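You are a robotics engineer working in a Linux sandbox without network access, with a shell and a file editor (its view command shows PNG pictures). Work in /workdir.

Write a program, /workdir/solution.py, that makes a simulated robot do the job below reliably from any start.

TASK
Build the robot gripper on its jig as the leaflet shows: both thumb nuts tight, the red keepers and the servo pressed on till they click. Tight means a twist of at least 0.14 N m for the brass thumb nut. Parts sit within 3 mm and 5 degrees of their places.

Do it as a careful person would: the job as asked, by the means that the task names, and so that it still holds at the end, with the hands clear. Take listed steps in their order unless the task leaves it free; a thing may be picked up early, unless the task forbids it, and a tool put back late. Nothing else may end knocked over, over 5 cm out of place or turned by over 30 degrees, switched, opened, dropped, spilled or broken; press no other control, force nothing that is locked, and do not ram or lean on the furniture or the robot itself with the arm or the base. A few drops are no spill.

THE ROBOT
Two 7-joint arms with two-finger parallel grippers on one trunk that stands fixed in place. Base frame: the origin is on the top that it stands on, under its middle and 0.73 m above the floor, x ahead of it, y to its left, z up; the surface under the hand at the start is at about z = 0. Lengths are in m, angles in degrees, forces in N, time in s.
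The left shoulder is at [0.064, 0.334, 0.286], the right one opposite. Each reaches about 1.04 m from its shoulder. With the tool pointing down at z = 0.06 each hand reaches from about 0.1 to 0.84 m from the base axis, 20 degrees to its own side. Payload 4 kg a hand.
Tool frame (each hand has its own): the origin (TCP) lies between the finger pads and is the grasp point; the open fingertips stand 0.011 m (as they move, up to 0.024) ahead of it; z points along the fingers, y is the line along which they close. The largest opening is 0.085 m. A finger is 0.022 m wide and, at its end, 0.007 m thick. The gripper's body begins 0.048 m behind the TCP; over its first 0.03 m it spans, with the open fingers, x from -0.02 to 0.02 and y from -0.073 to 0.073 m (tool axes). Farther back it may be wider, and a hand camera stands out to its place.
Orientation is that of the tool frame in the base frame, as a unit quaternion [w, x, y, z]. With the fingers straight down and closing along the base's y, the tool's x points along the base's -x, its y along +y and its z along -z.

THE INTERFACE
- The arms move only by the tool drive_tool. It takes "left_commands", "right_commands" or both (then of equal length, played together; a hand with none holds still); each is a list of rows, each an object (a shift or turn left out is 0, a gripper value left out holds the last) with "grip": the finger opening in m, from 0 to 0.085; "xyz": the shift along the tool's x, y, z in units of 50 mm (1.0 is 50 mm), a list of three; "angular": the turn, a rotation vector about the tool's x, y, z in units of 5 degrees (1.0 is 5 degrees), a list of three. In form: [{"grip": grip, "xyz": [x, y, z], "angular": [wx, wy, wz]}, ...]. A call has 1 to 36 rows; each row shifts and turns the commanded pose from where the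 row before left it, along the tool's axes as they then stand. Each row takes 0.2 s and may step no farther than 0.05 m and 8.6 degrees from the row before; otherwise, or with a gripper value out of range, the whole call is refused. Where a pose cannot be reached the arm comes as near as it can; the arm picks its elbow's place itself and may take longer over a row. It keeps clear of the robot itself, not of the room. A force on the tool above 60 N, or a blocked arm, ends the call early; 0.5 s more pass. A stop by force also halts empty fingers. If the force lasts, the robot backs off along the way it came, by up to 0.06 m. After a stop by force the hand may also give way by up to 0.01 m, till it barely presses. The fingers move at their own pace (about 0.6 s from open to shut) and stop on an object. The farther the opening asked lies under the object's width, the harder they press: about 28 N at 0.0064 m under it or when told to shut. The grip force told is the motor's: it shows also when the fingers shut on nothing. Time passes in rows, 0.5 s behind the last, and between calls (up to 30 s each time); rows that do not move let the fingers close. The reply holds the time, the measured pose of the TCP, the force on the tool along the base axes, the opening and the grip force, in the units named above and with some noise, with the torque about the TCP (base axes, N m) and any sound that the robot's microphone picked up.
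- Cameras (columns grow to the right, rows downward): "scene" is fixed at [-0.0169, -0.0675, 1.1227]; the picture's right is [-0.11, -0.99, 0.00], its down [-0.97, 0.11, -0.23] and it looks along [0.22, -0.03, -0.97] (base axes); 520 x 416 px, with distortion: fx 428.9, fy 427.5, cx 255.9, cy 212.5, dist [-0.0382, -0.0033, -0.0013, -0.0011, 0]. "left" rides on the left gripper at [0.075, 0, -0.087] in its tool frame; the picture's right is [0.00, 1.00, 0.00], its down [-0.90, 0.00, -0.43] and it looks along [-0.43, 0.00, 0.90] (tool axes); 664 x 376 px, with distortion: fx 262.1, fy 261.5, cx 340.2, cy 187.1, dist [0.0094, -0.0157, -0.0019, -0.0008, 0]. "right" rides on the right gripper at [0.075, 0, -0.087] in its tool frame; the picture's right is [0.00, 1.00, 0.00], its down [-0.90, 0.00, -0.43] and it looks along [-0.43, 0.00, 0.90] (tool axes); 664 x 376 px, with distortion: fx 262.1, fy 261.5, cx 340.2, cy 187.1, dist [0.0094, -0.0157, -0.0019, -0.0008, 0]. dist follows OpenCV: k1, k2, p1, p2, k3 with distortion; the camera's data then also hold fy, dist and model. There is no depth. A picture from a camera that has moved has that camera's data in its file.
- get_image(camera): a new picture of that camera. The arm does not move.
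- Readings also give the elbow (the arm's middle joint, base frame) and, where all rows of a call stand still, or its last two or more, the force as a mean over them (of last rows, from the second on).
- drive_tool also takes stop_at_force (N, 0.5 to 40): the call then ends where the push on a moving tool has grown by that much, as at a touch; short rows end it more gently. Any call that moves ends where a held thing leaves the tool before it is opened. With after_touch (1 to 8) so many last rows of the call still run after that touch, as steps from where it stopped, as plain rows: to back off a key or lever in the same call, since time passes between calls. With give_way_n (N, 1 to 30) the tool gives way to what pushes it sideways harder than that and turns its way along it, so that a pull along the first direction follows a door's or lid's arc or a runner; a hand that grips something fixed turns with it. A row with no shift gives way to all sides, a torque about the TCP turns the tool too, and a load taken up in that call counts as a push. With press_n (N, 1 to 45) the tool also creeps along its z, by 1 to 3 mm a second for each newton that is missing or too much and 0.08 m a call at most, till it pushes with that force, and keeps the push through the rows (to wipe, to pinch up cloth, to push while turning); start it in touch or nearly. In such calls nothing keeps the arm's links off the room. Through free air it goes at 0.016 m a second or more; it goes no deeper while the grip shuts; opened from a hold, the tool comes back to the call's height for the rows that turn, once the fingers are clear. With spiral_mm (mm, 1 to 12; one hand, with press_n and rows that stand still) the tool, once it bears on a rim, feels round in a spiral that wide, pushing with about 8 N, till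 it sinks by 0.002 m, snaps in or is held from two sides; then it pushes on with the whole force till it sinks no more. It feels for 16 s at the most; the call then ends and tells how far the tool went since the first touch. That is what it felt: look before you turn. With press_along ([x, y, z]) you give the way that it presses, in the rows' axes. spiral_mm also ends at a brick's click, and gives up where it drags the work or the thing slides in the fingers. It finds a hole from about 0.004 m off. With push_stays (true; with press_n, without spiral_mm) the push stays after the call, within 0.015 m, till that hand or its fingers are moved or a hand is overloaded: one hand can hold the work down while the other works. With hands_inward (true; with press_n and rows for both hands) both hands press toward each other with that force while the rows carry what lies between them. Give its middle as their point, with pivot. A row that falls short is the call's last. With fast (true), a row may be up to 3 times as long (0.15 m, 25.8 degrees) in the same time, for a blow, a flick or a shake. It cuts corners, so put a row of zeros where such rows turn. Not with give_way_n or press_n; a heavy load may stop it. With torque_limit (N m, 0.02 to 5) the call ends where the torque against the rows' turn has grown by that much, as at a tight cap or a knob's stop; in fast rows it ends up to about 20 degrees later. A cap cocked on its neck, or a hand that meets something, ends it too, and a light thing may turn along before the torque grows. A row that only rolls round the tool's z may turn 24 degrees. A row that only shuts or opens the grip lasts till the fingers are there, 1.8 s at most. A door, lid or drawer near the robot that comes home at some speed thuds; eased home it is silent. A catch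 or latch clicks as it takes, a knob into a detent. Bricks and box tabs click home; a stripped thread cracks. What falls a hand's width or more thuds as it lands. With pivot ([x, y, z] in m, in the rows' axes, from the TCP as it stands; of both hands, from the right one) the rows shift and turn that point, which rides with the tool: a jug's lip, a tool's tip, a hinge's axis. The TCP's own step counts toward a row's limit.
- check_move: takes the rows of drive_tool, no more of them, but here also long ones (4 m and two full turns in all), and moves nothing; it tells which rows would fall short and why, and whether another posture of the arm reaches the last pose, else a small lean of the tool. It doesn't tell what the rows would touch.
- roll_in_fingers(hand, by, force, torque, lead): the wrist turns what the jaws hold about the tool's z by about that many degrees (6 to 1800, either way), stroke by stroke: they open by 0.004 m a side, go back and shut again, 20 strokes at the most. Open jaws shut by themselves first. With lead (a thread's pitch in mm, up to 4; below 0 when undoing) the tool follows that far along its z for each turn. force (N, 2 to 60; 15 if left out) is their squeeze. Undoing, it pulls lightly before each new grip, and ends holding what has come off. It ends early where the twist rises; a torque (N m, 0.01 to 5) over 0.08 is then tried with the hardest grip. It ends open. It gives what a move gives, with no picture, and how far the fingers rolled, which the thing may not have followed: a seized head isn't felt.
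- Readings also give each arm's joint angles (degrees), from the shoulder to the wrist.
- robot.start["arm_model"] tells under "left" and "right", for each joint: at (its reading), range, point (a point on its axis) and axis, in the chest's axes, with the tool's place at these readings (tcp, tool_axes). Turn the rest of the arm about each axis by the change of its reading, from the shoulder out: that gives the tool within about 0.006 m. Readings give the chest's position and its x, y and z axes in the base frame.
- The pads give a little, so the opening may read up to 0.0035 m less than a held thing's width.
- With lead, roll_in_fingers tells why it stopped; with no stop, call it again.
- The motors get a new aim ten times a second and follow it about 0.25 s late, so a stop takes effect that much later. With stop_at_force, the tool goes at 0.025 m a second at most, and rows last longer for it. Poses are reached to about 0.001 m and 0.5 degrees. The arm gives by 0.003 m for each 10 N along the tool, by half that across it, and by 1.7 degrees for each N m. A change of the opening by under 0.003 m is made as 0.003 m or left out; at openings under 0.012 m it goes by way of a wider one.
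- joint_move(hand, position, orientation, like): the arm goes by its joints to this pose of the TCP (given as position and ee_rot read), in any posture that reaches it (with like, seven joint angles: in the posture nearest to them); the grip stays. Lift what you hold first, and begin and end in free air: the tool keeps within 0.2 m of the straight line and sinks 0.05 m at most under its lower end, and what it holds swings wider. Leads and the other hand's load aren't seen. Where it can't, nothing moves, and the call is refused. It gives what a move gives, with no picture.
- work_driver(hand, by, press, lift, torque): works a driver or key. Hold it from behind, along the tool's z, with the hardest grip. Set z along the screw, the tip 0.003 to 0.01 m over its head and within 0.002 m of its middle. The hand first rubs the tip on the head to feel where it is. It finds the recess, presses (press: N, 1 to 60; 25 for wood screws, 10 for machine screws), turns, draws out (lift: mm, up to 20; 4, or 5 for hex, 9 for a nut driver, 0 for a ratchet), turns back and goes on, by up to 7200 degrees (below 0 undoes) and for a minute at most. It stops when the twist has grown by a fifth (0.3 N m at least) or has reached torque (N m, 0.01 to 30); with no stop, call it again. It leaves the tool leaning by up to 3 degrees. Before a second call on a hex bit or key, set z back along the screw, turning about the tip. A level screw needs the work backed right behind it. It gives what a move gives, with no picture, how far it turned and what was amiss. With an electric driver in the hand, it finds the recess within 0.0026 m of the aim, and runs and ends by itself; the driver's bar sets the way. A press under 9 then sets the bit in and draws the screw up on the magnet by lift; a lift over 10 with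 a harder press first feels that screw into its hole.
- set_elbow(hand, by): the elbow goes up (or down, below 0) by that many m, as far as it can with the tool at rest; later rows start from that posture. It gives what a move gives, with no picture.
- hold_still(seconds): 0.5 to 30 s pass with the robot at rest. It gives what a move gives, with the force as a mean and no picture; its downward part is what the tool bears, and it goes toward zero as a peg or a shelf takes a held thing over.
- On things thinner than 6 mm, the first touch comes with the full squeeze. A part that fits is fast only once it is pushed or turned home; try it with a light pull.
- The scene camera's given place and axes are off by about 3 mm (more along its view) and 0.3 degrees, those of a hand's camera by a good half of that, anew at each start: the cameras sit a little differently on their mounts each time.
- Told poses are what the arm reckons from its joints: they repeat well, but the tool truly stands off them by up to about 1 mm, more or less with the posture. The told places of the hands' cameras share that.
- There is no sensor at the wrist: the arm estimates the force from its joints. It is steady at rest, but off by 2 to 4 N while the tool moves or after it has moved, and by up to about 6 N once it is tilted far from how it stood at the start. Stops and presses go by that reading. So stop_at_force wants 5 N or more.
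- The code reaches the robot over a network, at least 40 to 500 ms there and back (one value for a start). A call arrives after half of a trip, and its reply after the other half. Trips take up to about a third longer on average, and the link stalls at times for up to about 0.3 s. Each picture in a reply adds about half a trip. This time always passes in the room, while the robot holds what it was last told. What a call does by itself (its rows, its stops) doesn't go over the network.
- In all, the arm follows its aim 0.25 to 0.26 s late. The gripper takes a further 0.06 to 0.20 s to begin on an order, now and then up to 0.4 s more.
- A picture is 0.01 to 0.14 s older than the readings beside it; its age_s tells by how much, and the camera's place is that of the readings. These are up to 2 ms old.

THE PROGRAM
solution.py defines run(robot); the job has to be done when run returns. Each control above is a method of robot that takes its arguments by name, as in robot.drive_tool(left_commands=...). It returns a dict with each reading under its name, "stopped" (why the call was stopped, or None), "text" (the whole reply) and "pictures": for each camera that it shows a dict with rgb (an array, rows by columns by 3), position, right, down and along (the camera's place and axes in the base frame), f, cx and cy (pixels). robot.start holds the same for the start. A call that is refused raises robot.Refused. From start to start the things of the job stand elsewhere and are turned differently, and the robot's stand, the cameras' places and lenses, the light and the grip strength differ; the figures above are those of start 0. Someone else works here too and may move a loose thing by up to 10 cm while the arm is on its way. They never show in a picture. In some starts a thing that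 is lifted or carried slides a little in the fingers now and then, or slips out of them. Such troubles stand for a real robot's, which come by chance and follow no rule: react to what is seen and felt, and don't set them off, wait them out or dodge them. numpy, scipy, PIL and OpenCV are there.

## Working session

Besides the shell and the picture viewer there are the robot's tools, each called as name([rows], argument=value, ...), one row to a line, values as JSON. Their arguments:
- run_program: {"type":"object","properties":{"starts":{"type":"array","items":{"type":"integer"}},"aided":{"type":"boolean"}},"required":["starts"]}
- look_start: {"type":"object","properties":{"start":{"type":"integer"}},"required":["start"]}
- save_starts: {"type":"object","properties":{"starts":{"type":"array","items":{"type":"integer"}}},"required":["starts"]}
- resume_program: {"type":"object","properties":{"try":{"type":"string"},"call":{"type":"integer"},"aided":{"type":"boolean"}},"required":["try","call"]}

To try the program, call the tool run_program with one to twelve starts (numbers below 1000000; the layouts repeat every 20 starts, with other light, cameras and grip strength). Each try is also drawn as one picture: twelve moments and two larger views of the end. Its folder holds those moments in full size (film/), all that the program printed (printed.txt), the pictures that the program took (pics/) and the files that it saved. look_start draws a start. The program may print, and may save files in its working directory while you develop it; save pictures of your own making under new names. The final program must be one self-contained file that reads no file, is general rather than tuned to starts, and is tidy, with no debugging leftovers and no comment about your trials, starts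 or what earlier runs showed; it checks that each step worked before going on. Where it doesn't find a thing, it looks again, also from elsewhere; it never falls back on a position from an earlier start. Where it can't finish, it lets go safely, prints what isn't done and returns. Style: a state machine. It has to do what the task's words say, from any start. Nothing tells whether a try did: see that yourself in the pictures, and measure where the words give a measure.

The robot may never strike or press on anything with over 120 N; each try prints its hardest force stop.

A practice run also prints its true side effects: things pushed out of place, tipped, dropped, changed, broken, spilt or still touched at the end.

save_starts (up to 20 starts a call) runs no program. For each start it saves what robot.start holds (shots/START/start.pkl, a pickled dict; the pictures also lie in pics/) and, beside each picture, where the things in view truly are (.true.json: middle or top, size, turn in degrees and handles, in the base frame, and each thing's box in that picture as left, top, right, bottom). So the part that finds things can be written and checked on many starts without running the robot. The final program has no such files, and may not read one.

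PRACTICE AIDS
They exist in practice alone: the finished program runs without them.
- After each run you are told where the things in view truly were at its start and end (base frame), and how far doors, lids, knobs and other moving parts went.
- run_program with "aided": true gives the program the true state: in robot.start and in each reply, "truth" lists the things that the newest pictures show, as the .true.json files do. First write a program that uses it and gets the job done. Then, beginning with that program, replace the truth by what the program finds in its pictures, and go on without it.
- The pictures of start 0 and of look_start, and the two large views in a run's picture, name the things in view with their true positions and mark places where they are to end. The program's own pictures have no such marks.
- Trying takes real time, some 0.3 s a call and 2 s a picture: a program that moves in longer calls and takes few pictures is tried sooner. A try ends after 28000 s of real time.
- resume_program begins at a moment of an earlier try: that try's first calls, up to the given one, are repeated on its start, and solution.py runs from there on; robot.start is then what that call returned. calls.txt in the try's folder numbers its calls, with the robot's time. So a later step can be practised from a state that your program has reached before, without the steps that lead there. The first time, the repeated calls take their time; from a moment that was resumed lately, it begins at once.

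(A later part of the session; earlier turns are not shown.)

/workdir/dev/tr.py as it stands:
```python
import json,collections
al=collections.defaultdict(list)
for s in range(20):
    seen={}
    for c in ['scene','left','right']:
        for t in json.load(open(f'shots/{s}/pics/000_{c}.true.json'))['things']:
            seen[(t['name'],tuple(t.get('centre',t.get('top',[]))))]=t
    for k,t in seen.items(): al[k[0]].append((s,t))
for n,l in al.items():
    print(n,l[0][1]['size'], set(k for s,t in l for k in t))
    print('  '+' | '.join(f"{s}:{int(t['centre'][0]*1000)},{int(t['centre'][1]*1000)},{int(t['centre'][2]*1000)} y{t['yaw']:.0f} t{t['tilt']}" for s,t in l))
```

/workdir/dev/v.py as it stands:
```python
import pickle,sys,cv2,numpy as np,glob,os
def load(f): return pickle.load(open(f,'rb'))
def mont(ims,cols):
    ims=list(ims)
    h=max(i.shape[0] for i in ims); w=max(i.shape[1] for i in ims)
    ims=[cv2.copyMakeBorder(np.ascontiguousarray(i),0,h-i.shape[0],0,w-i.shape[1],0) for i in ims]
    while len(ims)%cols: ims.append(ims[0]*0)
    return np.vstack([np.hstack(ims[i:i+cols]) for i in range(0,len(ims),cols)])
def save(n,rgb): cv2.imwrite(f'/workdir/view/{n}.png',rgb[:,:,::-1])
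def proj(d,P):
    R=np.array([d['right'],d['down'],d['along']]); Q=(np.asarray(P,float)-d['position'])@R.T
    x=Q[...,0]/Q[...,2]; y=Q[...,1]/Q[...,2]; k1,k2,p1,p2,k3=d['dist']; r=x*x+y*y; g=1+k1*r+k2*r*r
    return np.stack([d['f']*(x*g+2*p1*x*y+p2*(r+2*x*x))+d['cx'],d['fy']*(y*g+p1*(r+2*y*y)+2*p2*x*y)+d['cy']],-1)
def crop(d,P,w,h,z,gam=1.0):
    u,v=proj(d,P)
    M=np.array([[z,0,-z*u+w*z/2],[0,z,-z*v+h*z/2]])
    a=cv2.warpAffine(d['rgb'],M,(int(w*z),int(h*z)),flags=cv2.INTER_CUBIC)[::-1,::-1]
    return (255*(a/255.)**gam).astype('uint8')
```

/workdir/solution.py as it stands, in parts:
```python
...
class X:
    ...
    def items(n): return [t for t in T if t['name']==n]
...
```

View /workdir/view/a.png

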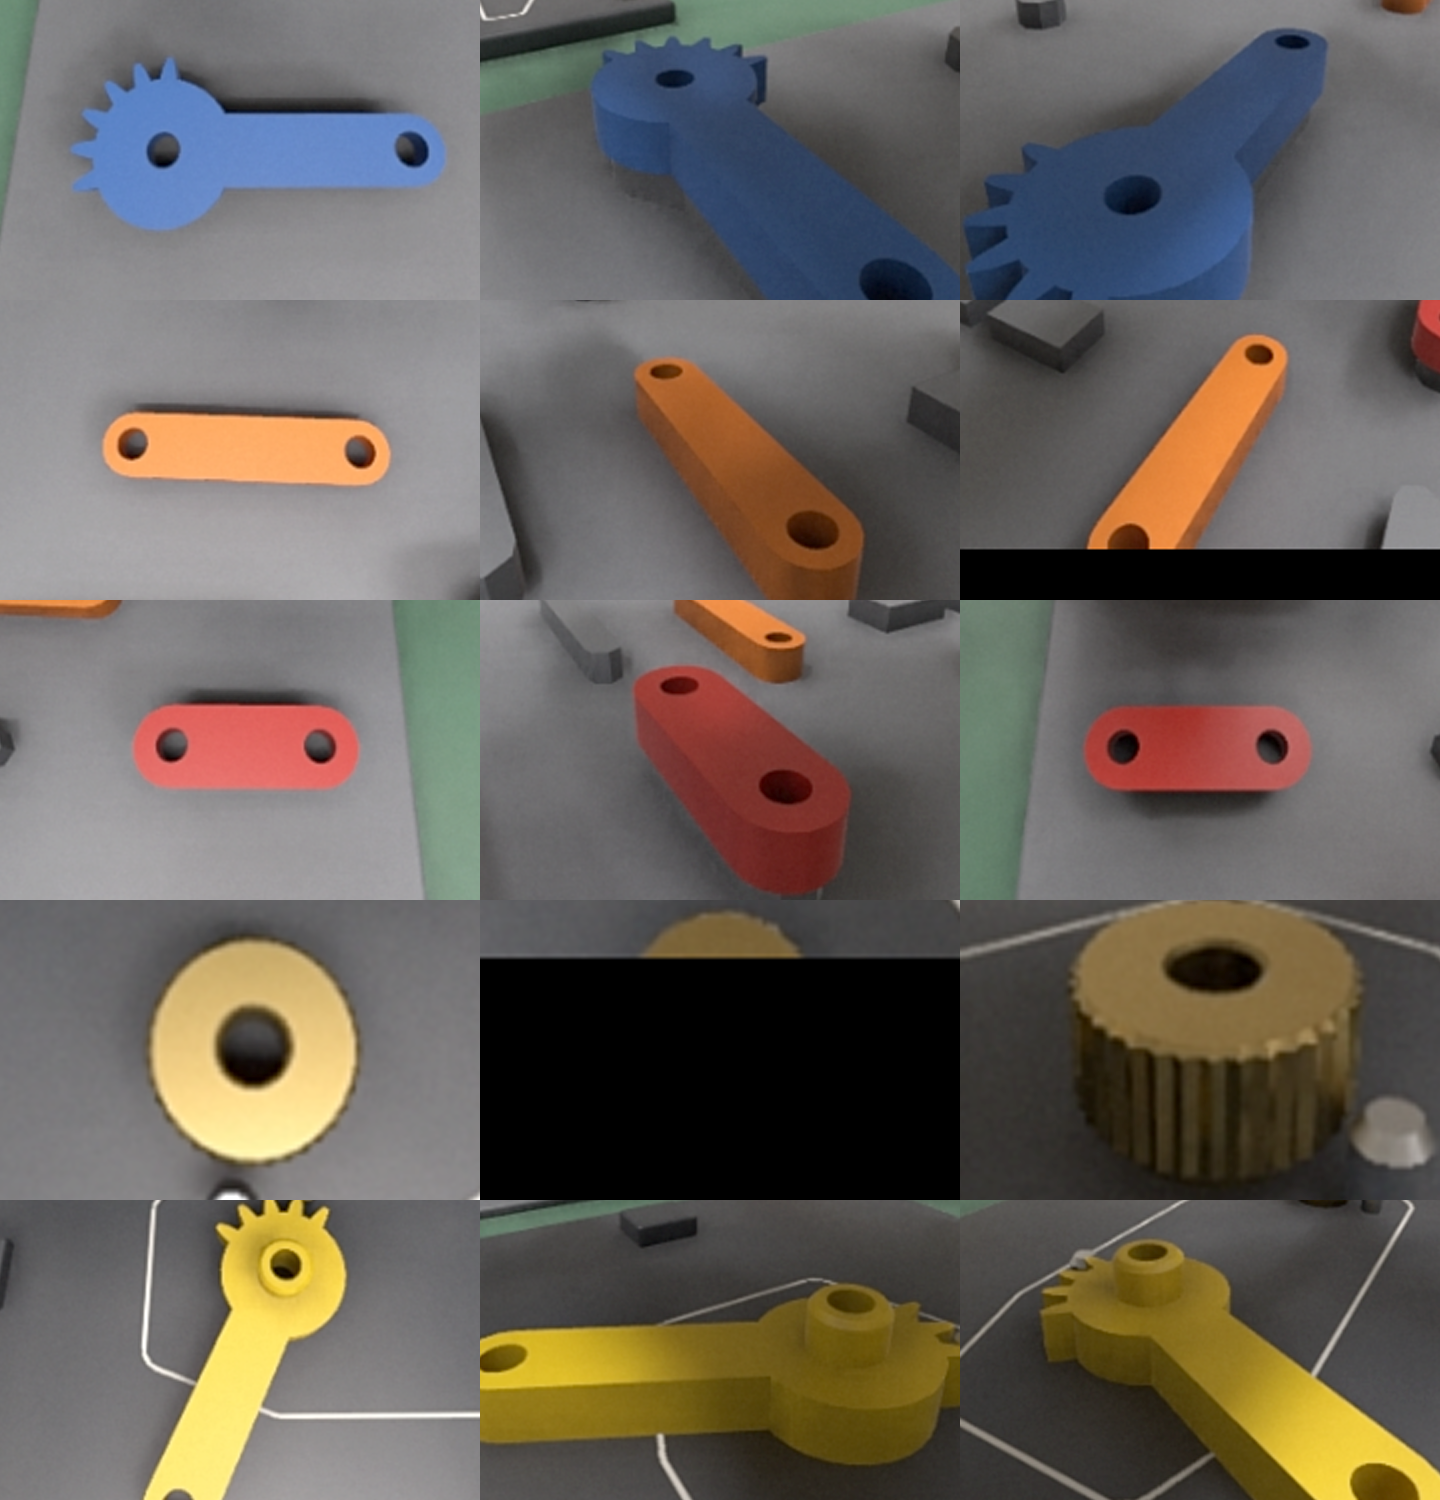

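```bash
cd /workdir; rm view/a.png; python3 -c "
import sys; sys.path.insert(0,'dev')
from v import *
r='runs/005_start0'
ims=[]
for n in ['palm_t-90','palm_o-150','cover_t180','cover_o-150','bfin_t0','bfin_o-150','bfin_o30','stub_t0','stub_o-30','stub_o90','servo_o-30','servo_t0']:
    a=load(f'{r}/{n}.pkl')['rgb'][::-1,::-1][76:,40:600]
    ims.append((255*(a/255.)**(0.6 if 'servo' in n else 0.9)).astype('uint8'))
save('a',mont(ims,3))
"
```

```text
(no output)
```

View /workdir/view/a.png

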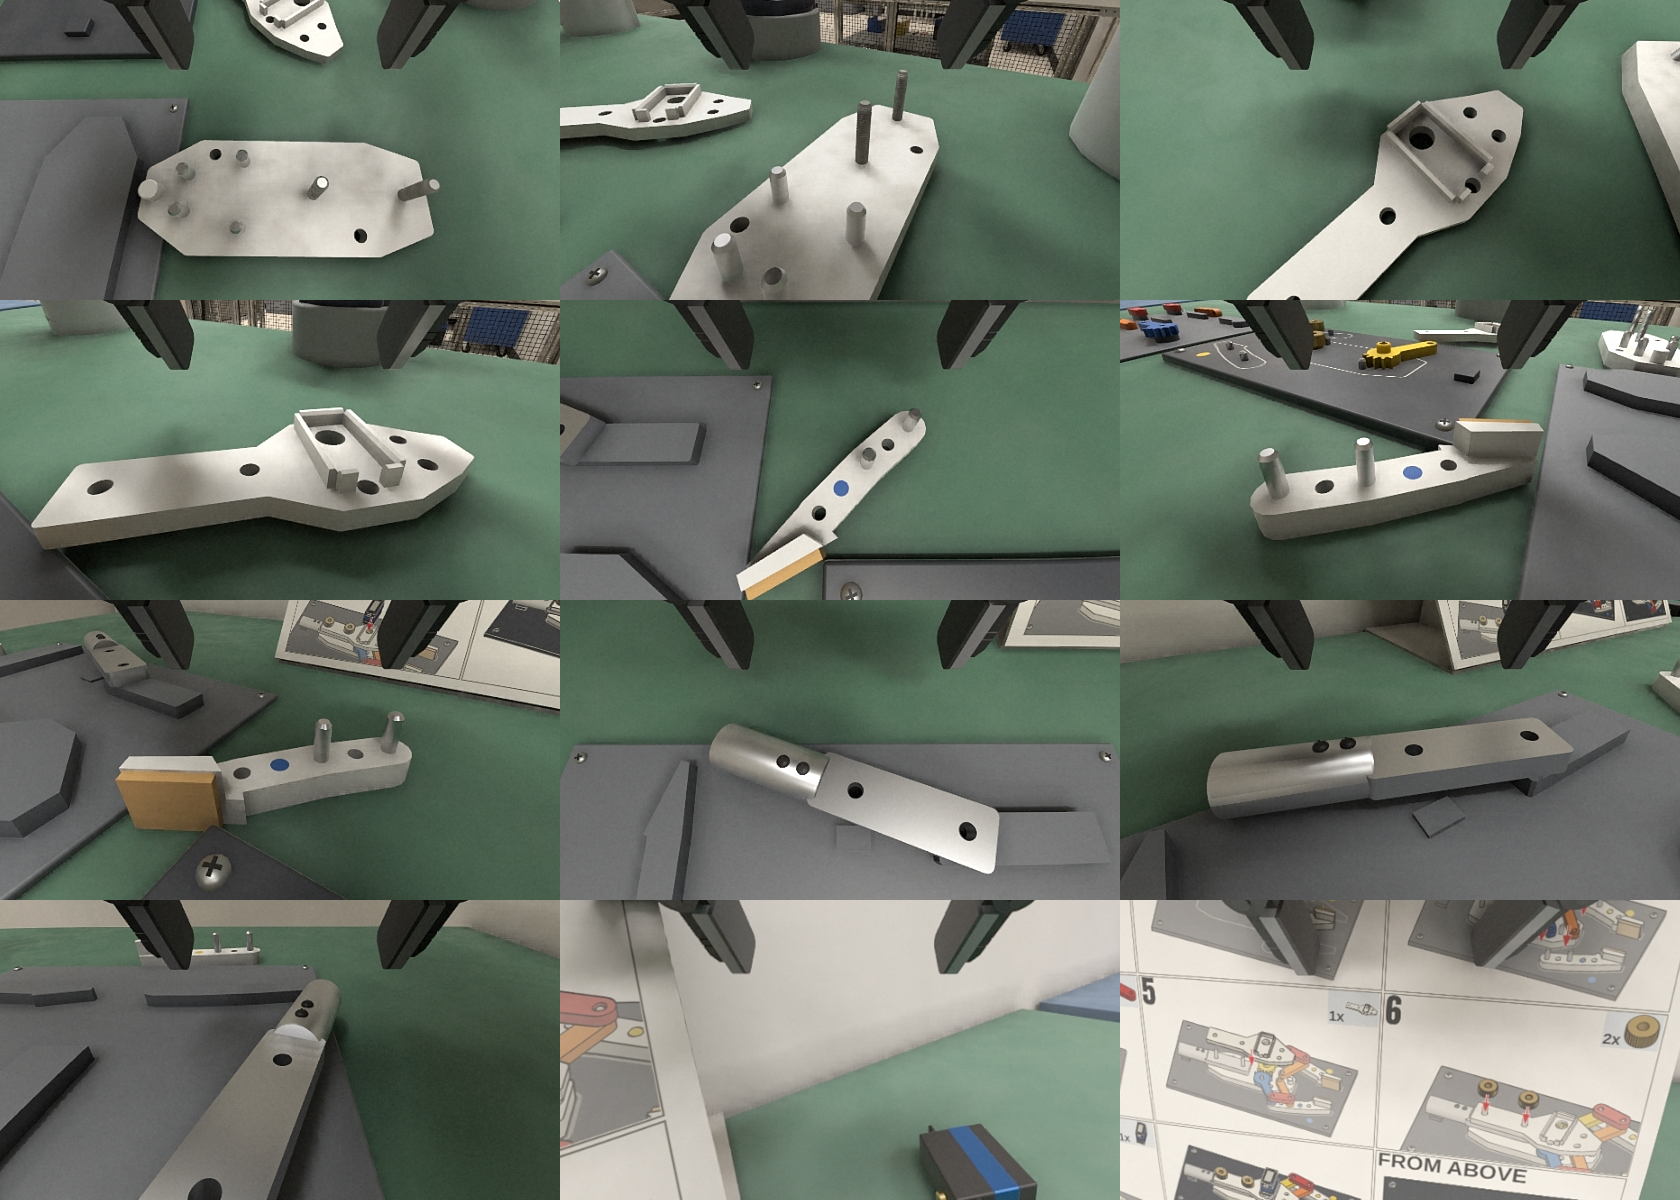

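```bash
cd /workdir; mkdir -p src
cat > src/a_geometry.py <<'E'
"""Builds the robot gripper on its jig, step by step as the leaflet shows.

Lengths are in mm and angles in degrees; a pose is a 4 x 4 matrix in the base frame.
"""
import itertools

import cv2
import numpy as np
from scipy import ndimage
from scipy.spatial.transform import Rotation

X, Y, Z = np.eye(3)


# ---------------------------------------------------------------- geometry

def unit(v):
    v = np.asarray(v, float)
    return v / np.maximum(np.linalg.norm(v, axis=-1, keepdims=True), 1e-9)


def turn(axis, degrees):
    return cv2.Rodrigues(unit(axis) * np.radians(degrees))[0]


def turn_vector(rot):
    return np.degrees(Rotation.from_matrix(rot).as_rotvec())


def turn_between(a, b):
    """The shortest rotation that takes direction a to direction b."""
    return turn(np.cross(a, b), angle(a, b))


def angle(a, b):
    return float(np.degrees(np.arccos(np.clip(unit(a) @ unit(b), -1, 1))))


def bearing(v):
    return float(np.degrees(np.arctan2(v[1], v[0])))


def wrap(degrees):
    return (degrees + 180) % 360 - 180


def pose(position=(0, 0, 0), rot=None):
    result = np.eye(4)
    result[:3, 3] = position
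    if rot is not None:
        result[:3, :3] = rot
    return result


def flat_pose(x, y, z, yaw):
    return pose((x, y, z), turn(Z, yaw))


def inverse(frame):
    return pose(-frame[:3, :3].T @ frame[:3, 3], frame[:3, :3].T)


def apply(frame, points):
    return np.asarray(points, float) @ frame[:3, :3].T + frame[:3, 3]


def shifted(frame, by):
    return pose(frame[:3, 3] + by, frame[:3, :3])


def turned(frame, rot, about):
    return pose(about + rot @ (frame[:3, 3] - about), rot @ frame[:3, :3])


def gap(a, b, point=(0, 0, 0)):
    """How far apart two poses put a point, and by what angle they differ."""
    return (float(np.linalg.norm(apply(a, point) - apply(b, point))),
            float(np.linalg.norm(turn_vector(a[:3, :3].T @ b[:3, :3]))))


def blend(a, b, share):
    vector = turn_vector(a[:3, :3].T @ b[:3, :3])
    return pose(a[:3, 3] + share * (b[:3, 3] - a[:3, 3]),
                a[:3, :3] @ turn(vector, share * np.linalg.norm(vector)))


def tool_down(yaw):
    """Fingers straight down, with the hand camera looking toward that bearing."""
    return turn(Z, yaw) @ np.diag([-1.0, 1.0, -1.0])
E
cat > dev/xarm.py <<'E'

import pickle, time
UPPER_ARM, FOREARM, WRIST_TO_TCP = 421.0, 314.0, 309.5
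class Arm:
    def __init__(self, robot, side, state):
        self.robot, self.side, self.state = robot, side, state
        m = robot.start['arm_model'][side]
        self.shoulder = 1000*(np.array(robot.start['chest position'])+[m['point'][0][0],m['point'][0][1],m['point'][1][2]])
    def read(self,k): return self.state[f'{self.side}_{k}']
    @property
    def tool(self):
        w,x,y,z=self.read('ee_rot')
        return pose(1000*np.array(self.read('position')),Rotation.from_quat([x,y,z,w]).as_matrix())
    def elbow_for(self,wrist):
        span=wrist-self.shoulder; d=np.clip(np.linalg.norm(span),150,UPPER_ARM+FOREARM-1); a=unit(span)
        along=(UPPER_ARM**2-FOREARM**2+d*d)/(2*d)
        return self.shoulder+a*along+unit(Z-a*a[2])*np.sqrt(max(UPPER_ARM**2-along**2,0))
    def hinge(self,p,z):
        wrist=p-WRIST_TO_TCP*z
        return unit(np.cross(wrist-self.elbow_for(wrist),z))
    def roll_for(self,T):
        n=self.hinge(T[:3,3],T[:3,2]); y=-T[:3,1]
        return np.degrees(np.arctan2(np.cross(n,y)@T[:3,2],n@y))
    def with_roll(self,p,z,roll):
        y=-turn(z,roll)@self.hinge(p,z)
        return pose(p,np.column_stack([np.cross(y,z),y,z]))
    def arc(self,A,B):
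        r0=self.roll_for(A); now=self.read('joint angles')[6]*(1 if self.side=='left' else -1); r0=now+wrap(r0-now)
        r1=self.roll_for(B)
        a,b=A[:3,3]-self.shoulder,B[:3,3]-self.shoulder
        ra,rb=np.hypot(*a[:2]),np.hypot(*b[:2]); ha,hb=bearing(a),bearing(b)
        n=int(max(np.linalg.norm([rb-ra,np.radians(hb-ha)*max(ra,rb),b[2]-a[2]])/48,(abs(r1-r0-(hb-ha))+angle(A[:3,2],B[:3,2]))/17))+1
        out=[]
        for s in np.arange(1,n+1)/n:
            p=self.shoulder+turn(Z,ha+s*(hb-ha))@[ra+s*(rb-ra),0,a[2]+s*(b[2]-a[2])]
            out.append(self.with_roll(p,unit(A[:3,2]*(1-s)+B[:3,2]*s),r0+s*(r1-r0)))
        return out
    def follow(self,path,grip=None,step=49,settle=1,**k):
        rows=[];cur=self.tool; fast=False
        for T in path:
            d,a=gap(cur,T); n=int(max(d/step,a/(8.4 if k else 20)))+1; A=cur
            for i in range(1,n+1):
                N=blend(A,T,i/n); D=inverse(cur)@N; v=turn_vector(D[:3,:3]); fast|=np.linalg.norm(v)>8.5
                rows.append({'xyz':(D[:3,3]/50).tolist(),'angular':(v/5).tolist()}); cur=N
        rows+=[{} for _ in range(settle)]
        if grip is not None: rows[0]['grip']=grip/1000
        if fast: k['fast']=True
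        for i in range(0,len(rows),36):
            r=self.robot.drive_tool(**{self.side+'_commands':rows[i:i+36]},**k); self.state.update(r)
            if r['stopped']: print('STOP',r['stopped']); break
        print(self.side,'t',r['clock'],np.round(cur[:3,3]),'err',np.round(self.tool[:3,3]-cur[:3,3],1),round(gap(self.tool,cur)[1],2),self.read('joint angles'),round(self.roll_for(cur)),self.read('force'))
        return r
    def travel(self,T,height=140,**k):
        A=self.tool; A1=shifted(A,Z*max(0,height-A[2,3])); B1=shifted(T,Z*max(0,height-T[2,3]))
        return self.follow(([A1] if A[2,3]<height else [])+self.arc(A1,B1)+([T] if T[2,3]<height else []),**k)
    def shot(self,name):
        r=self.robot.get_image(camera=self.side)
        d=dict(r['pictures'][self.side]); d['truth']=r.get('truth'); d['name']=name; d['side']=self.side; d['tool']=self.tool
        d['last']={k:v for k,v in self.state.items() if k not in('pictures','truth')}
        pickle.dump(d,open(f'{name}.pkl','wb'))
        return d
CAMP=np.array([75,0,-87.]); CAMR=np.array([[0,1,0],[-0.9026,0,-0.4305],[-0.4305,0,0.9026]]).T
def eye(target,yaw,tilt,dist,ray=(0,-0.3,1),minz=45):
    R=turn(Z,yaw)@turn(Y,-tilt)@tool_down(0)
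    while True:
        p=np.array(target)-R@CAMR@unit(ray)*dist-R@CAMP
        if p[2]-15>minz: return pose(p,R)
        dist+=3
def park(a):
    s=1 if a.side=='left' else -1
    p=a.shoulder*[1,1,0]+turn(Z,s*55)@[360,0,260]
    a.travel(a.with_roll(p,-Z,np.clip(a.roll_for(a.tool),-140,140)))
E
cat src/a_geometry.py dev/xarm.py > solution.py; cat >> solution.py <<'E'
def run(robot):
    st=dict(robot.start); L=Arm(robot,'left',st); R=Arm(robot,'right',st)
    t=time.time()
    park(R)
    for a,s in ((L,1),(R,-1)):
        for i,(yaw,y) in enumerate([(90,-80),(90,170),(90,420),(-90,670),(-90,420),(-90,170)]):
            Rm=tool_down(yaw*s)
            a.travel(pose(np.array([340,y*s,320])-Rm@CAMP,Rm),settle=2)
            a.shot(f'{a.side}{i}')
        park(a)
    print(time.time()-t)
E
```

```text
(no output)
```

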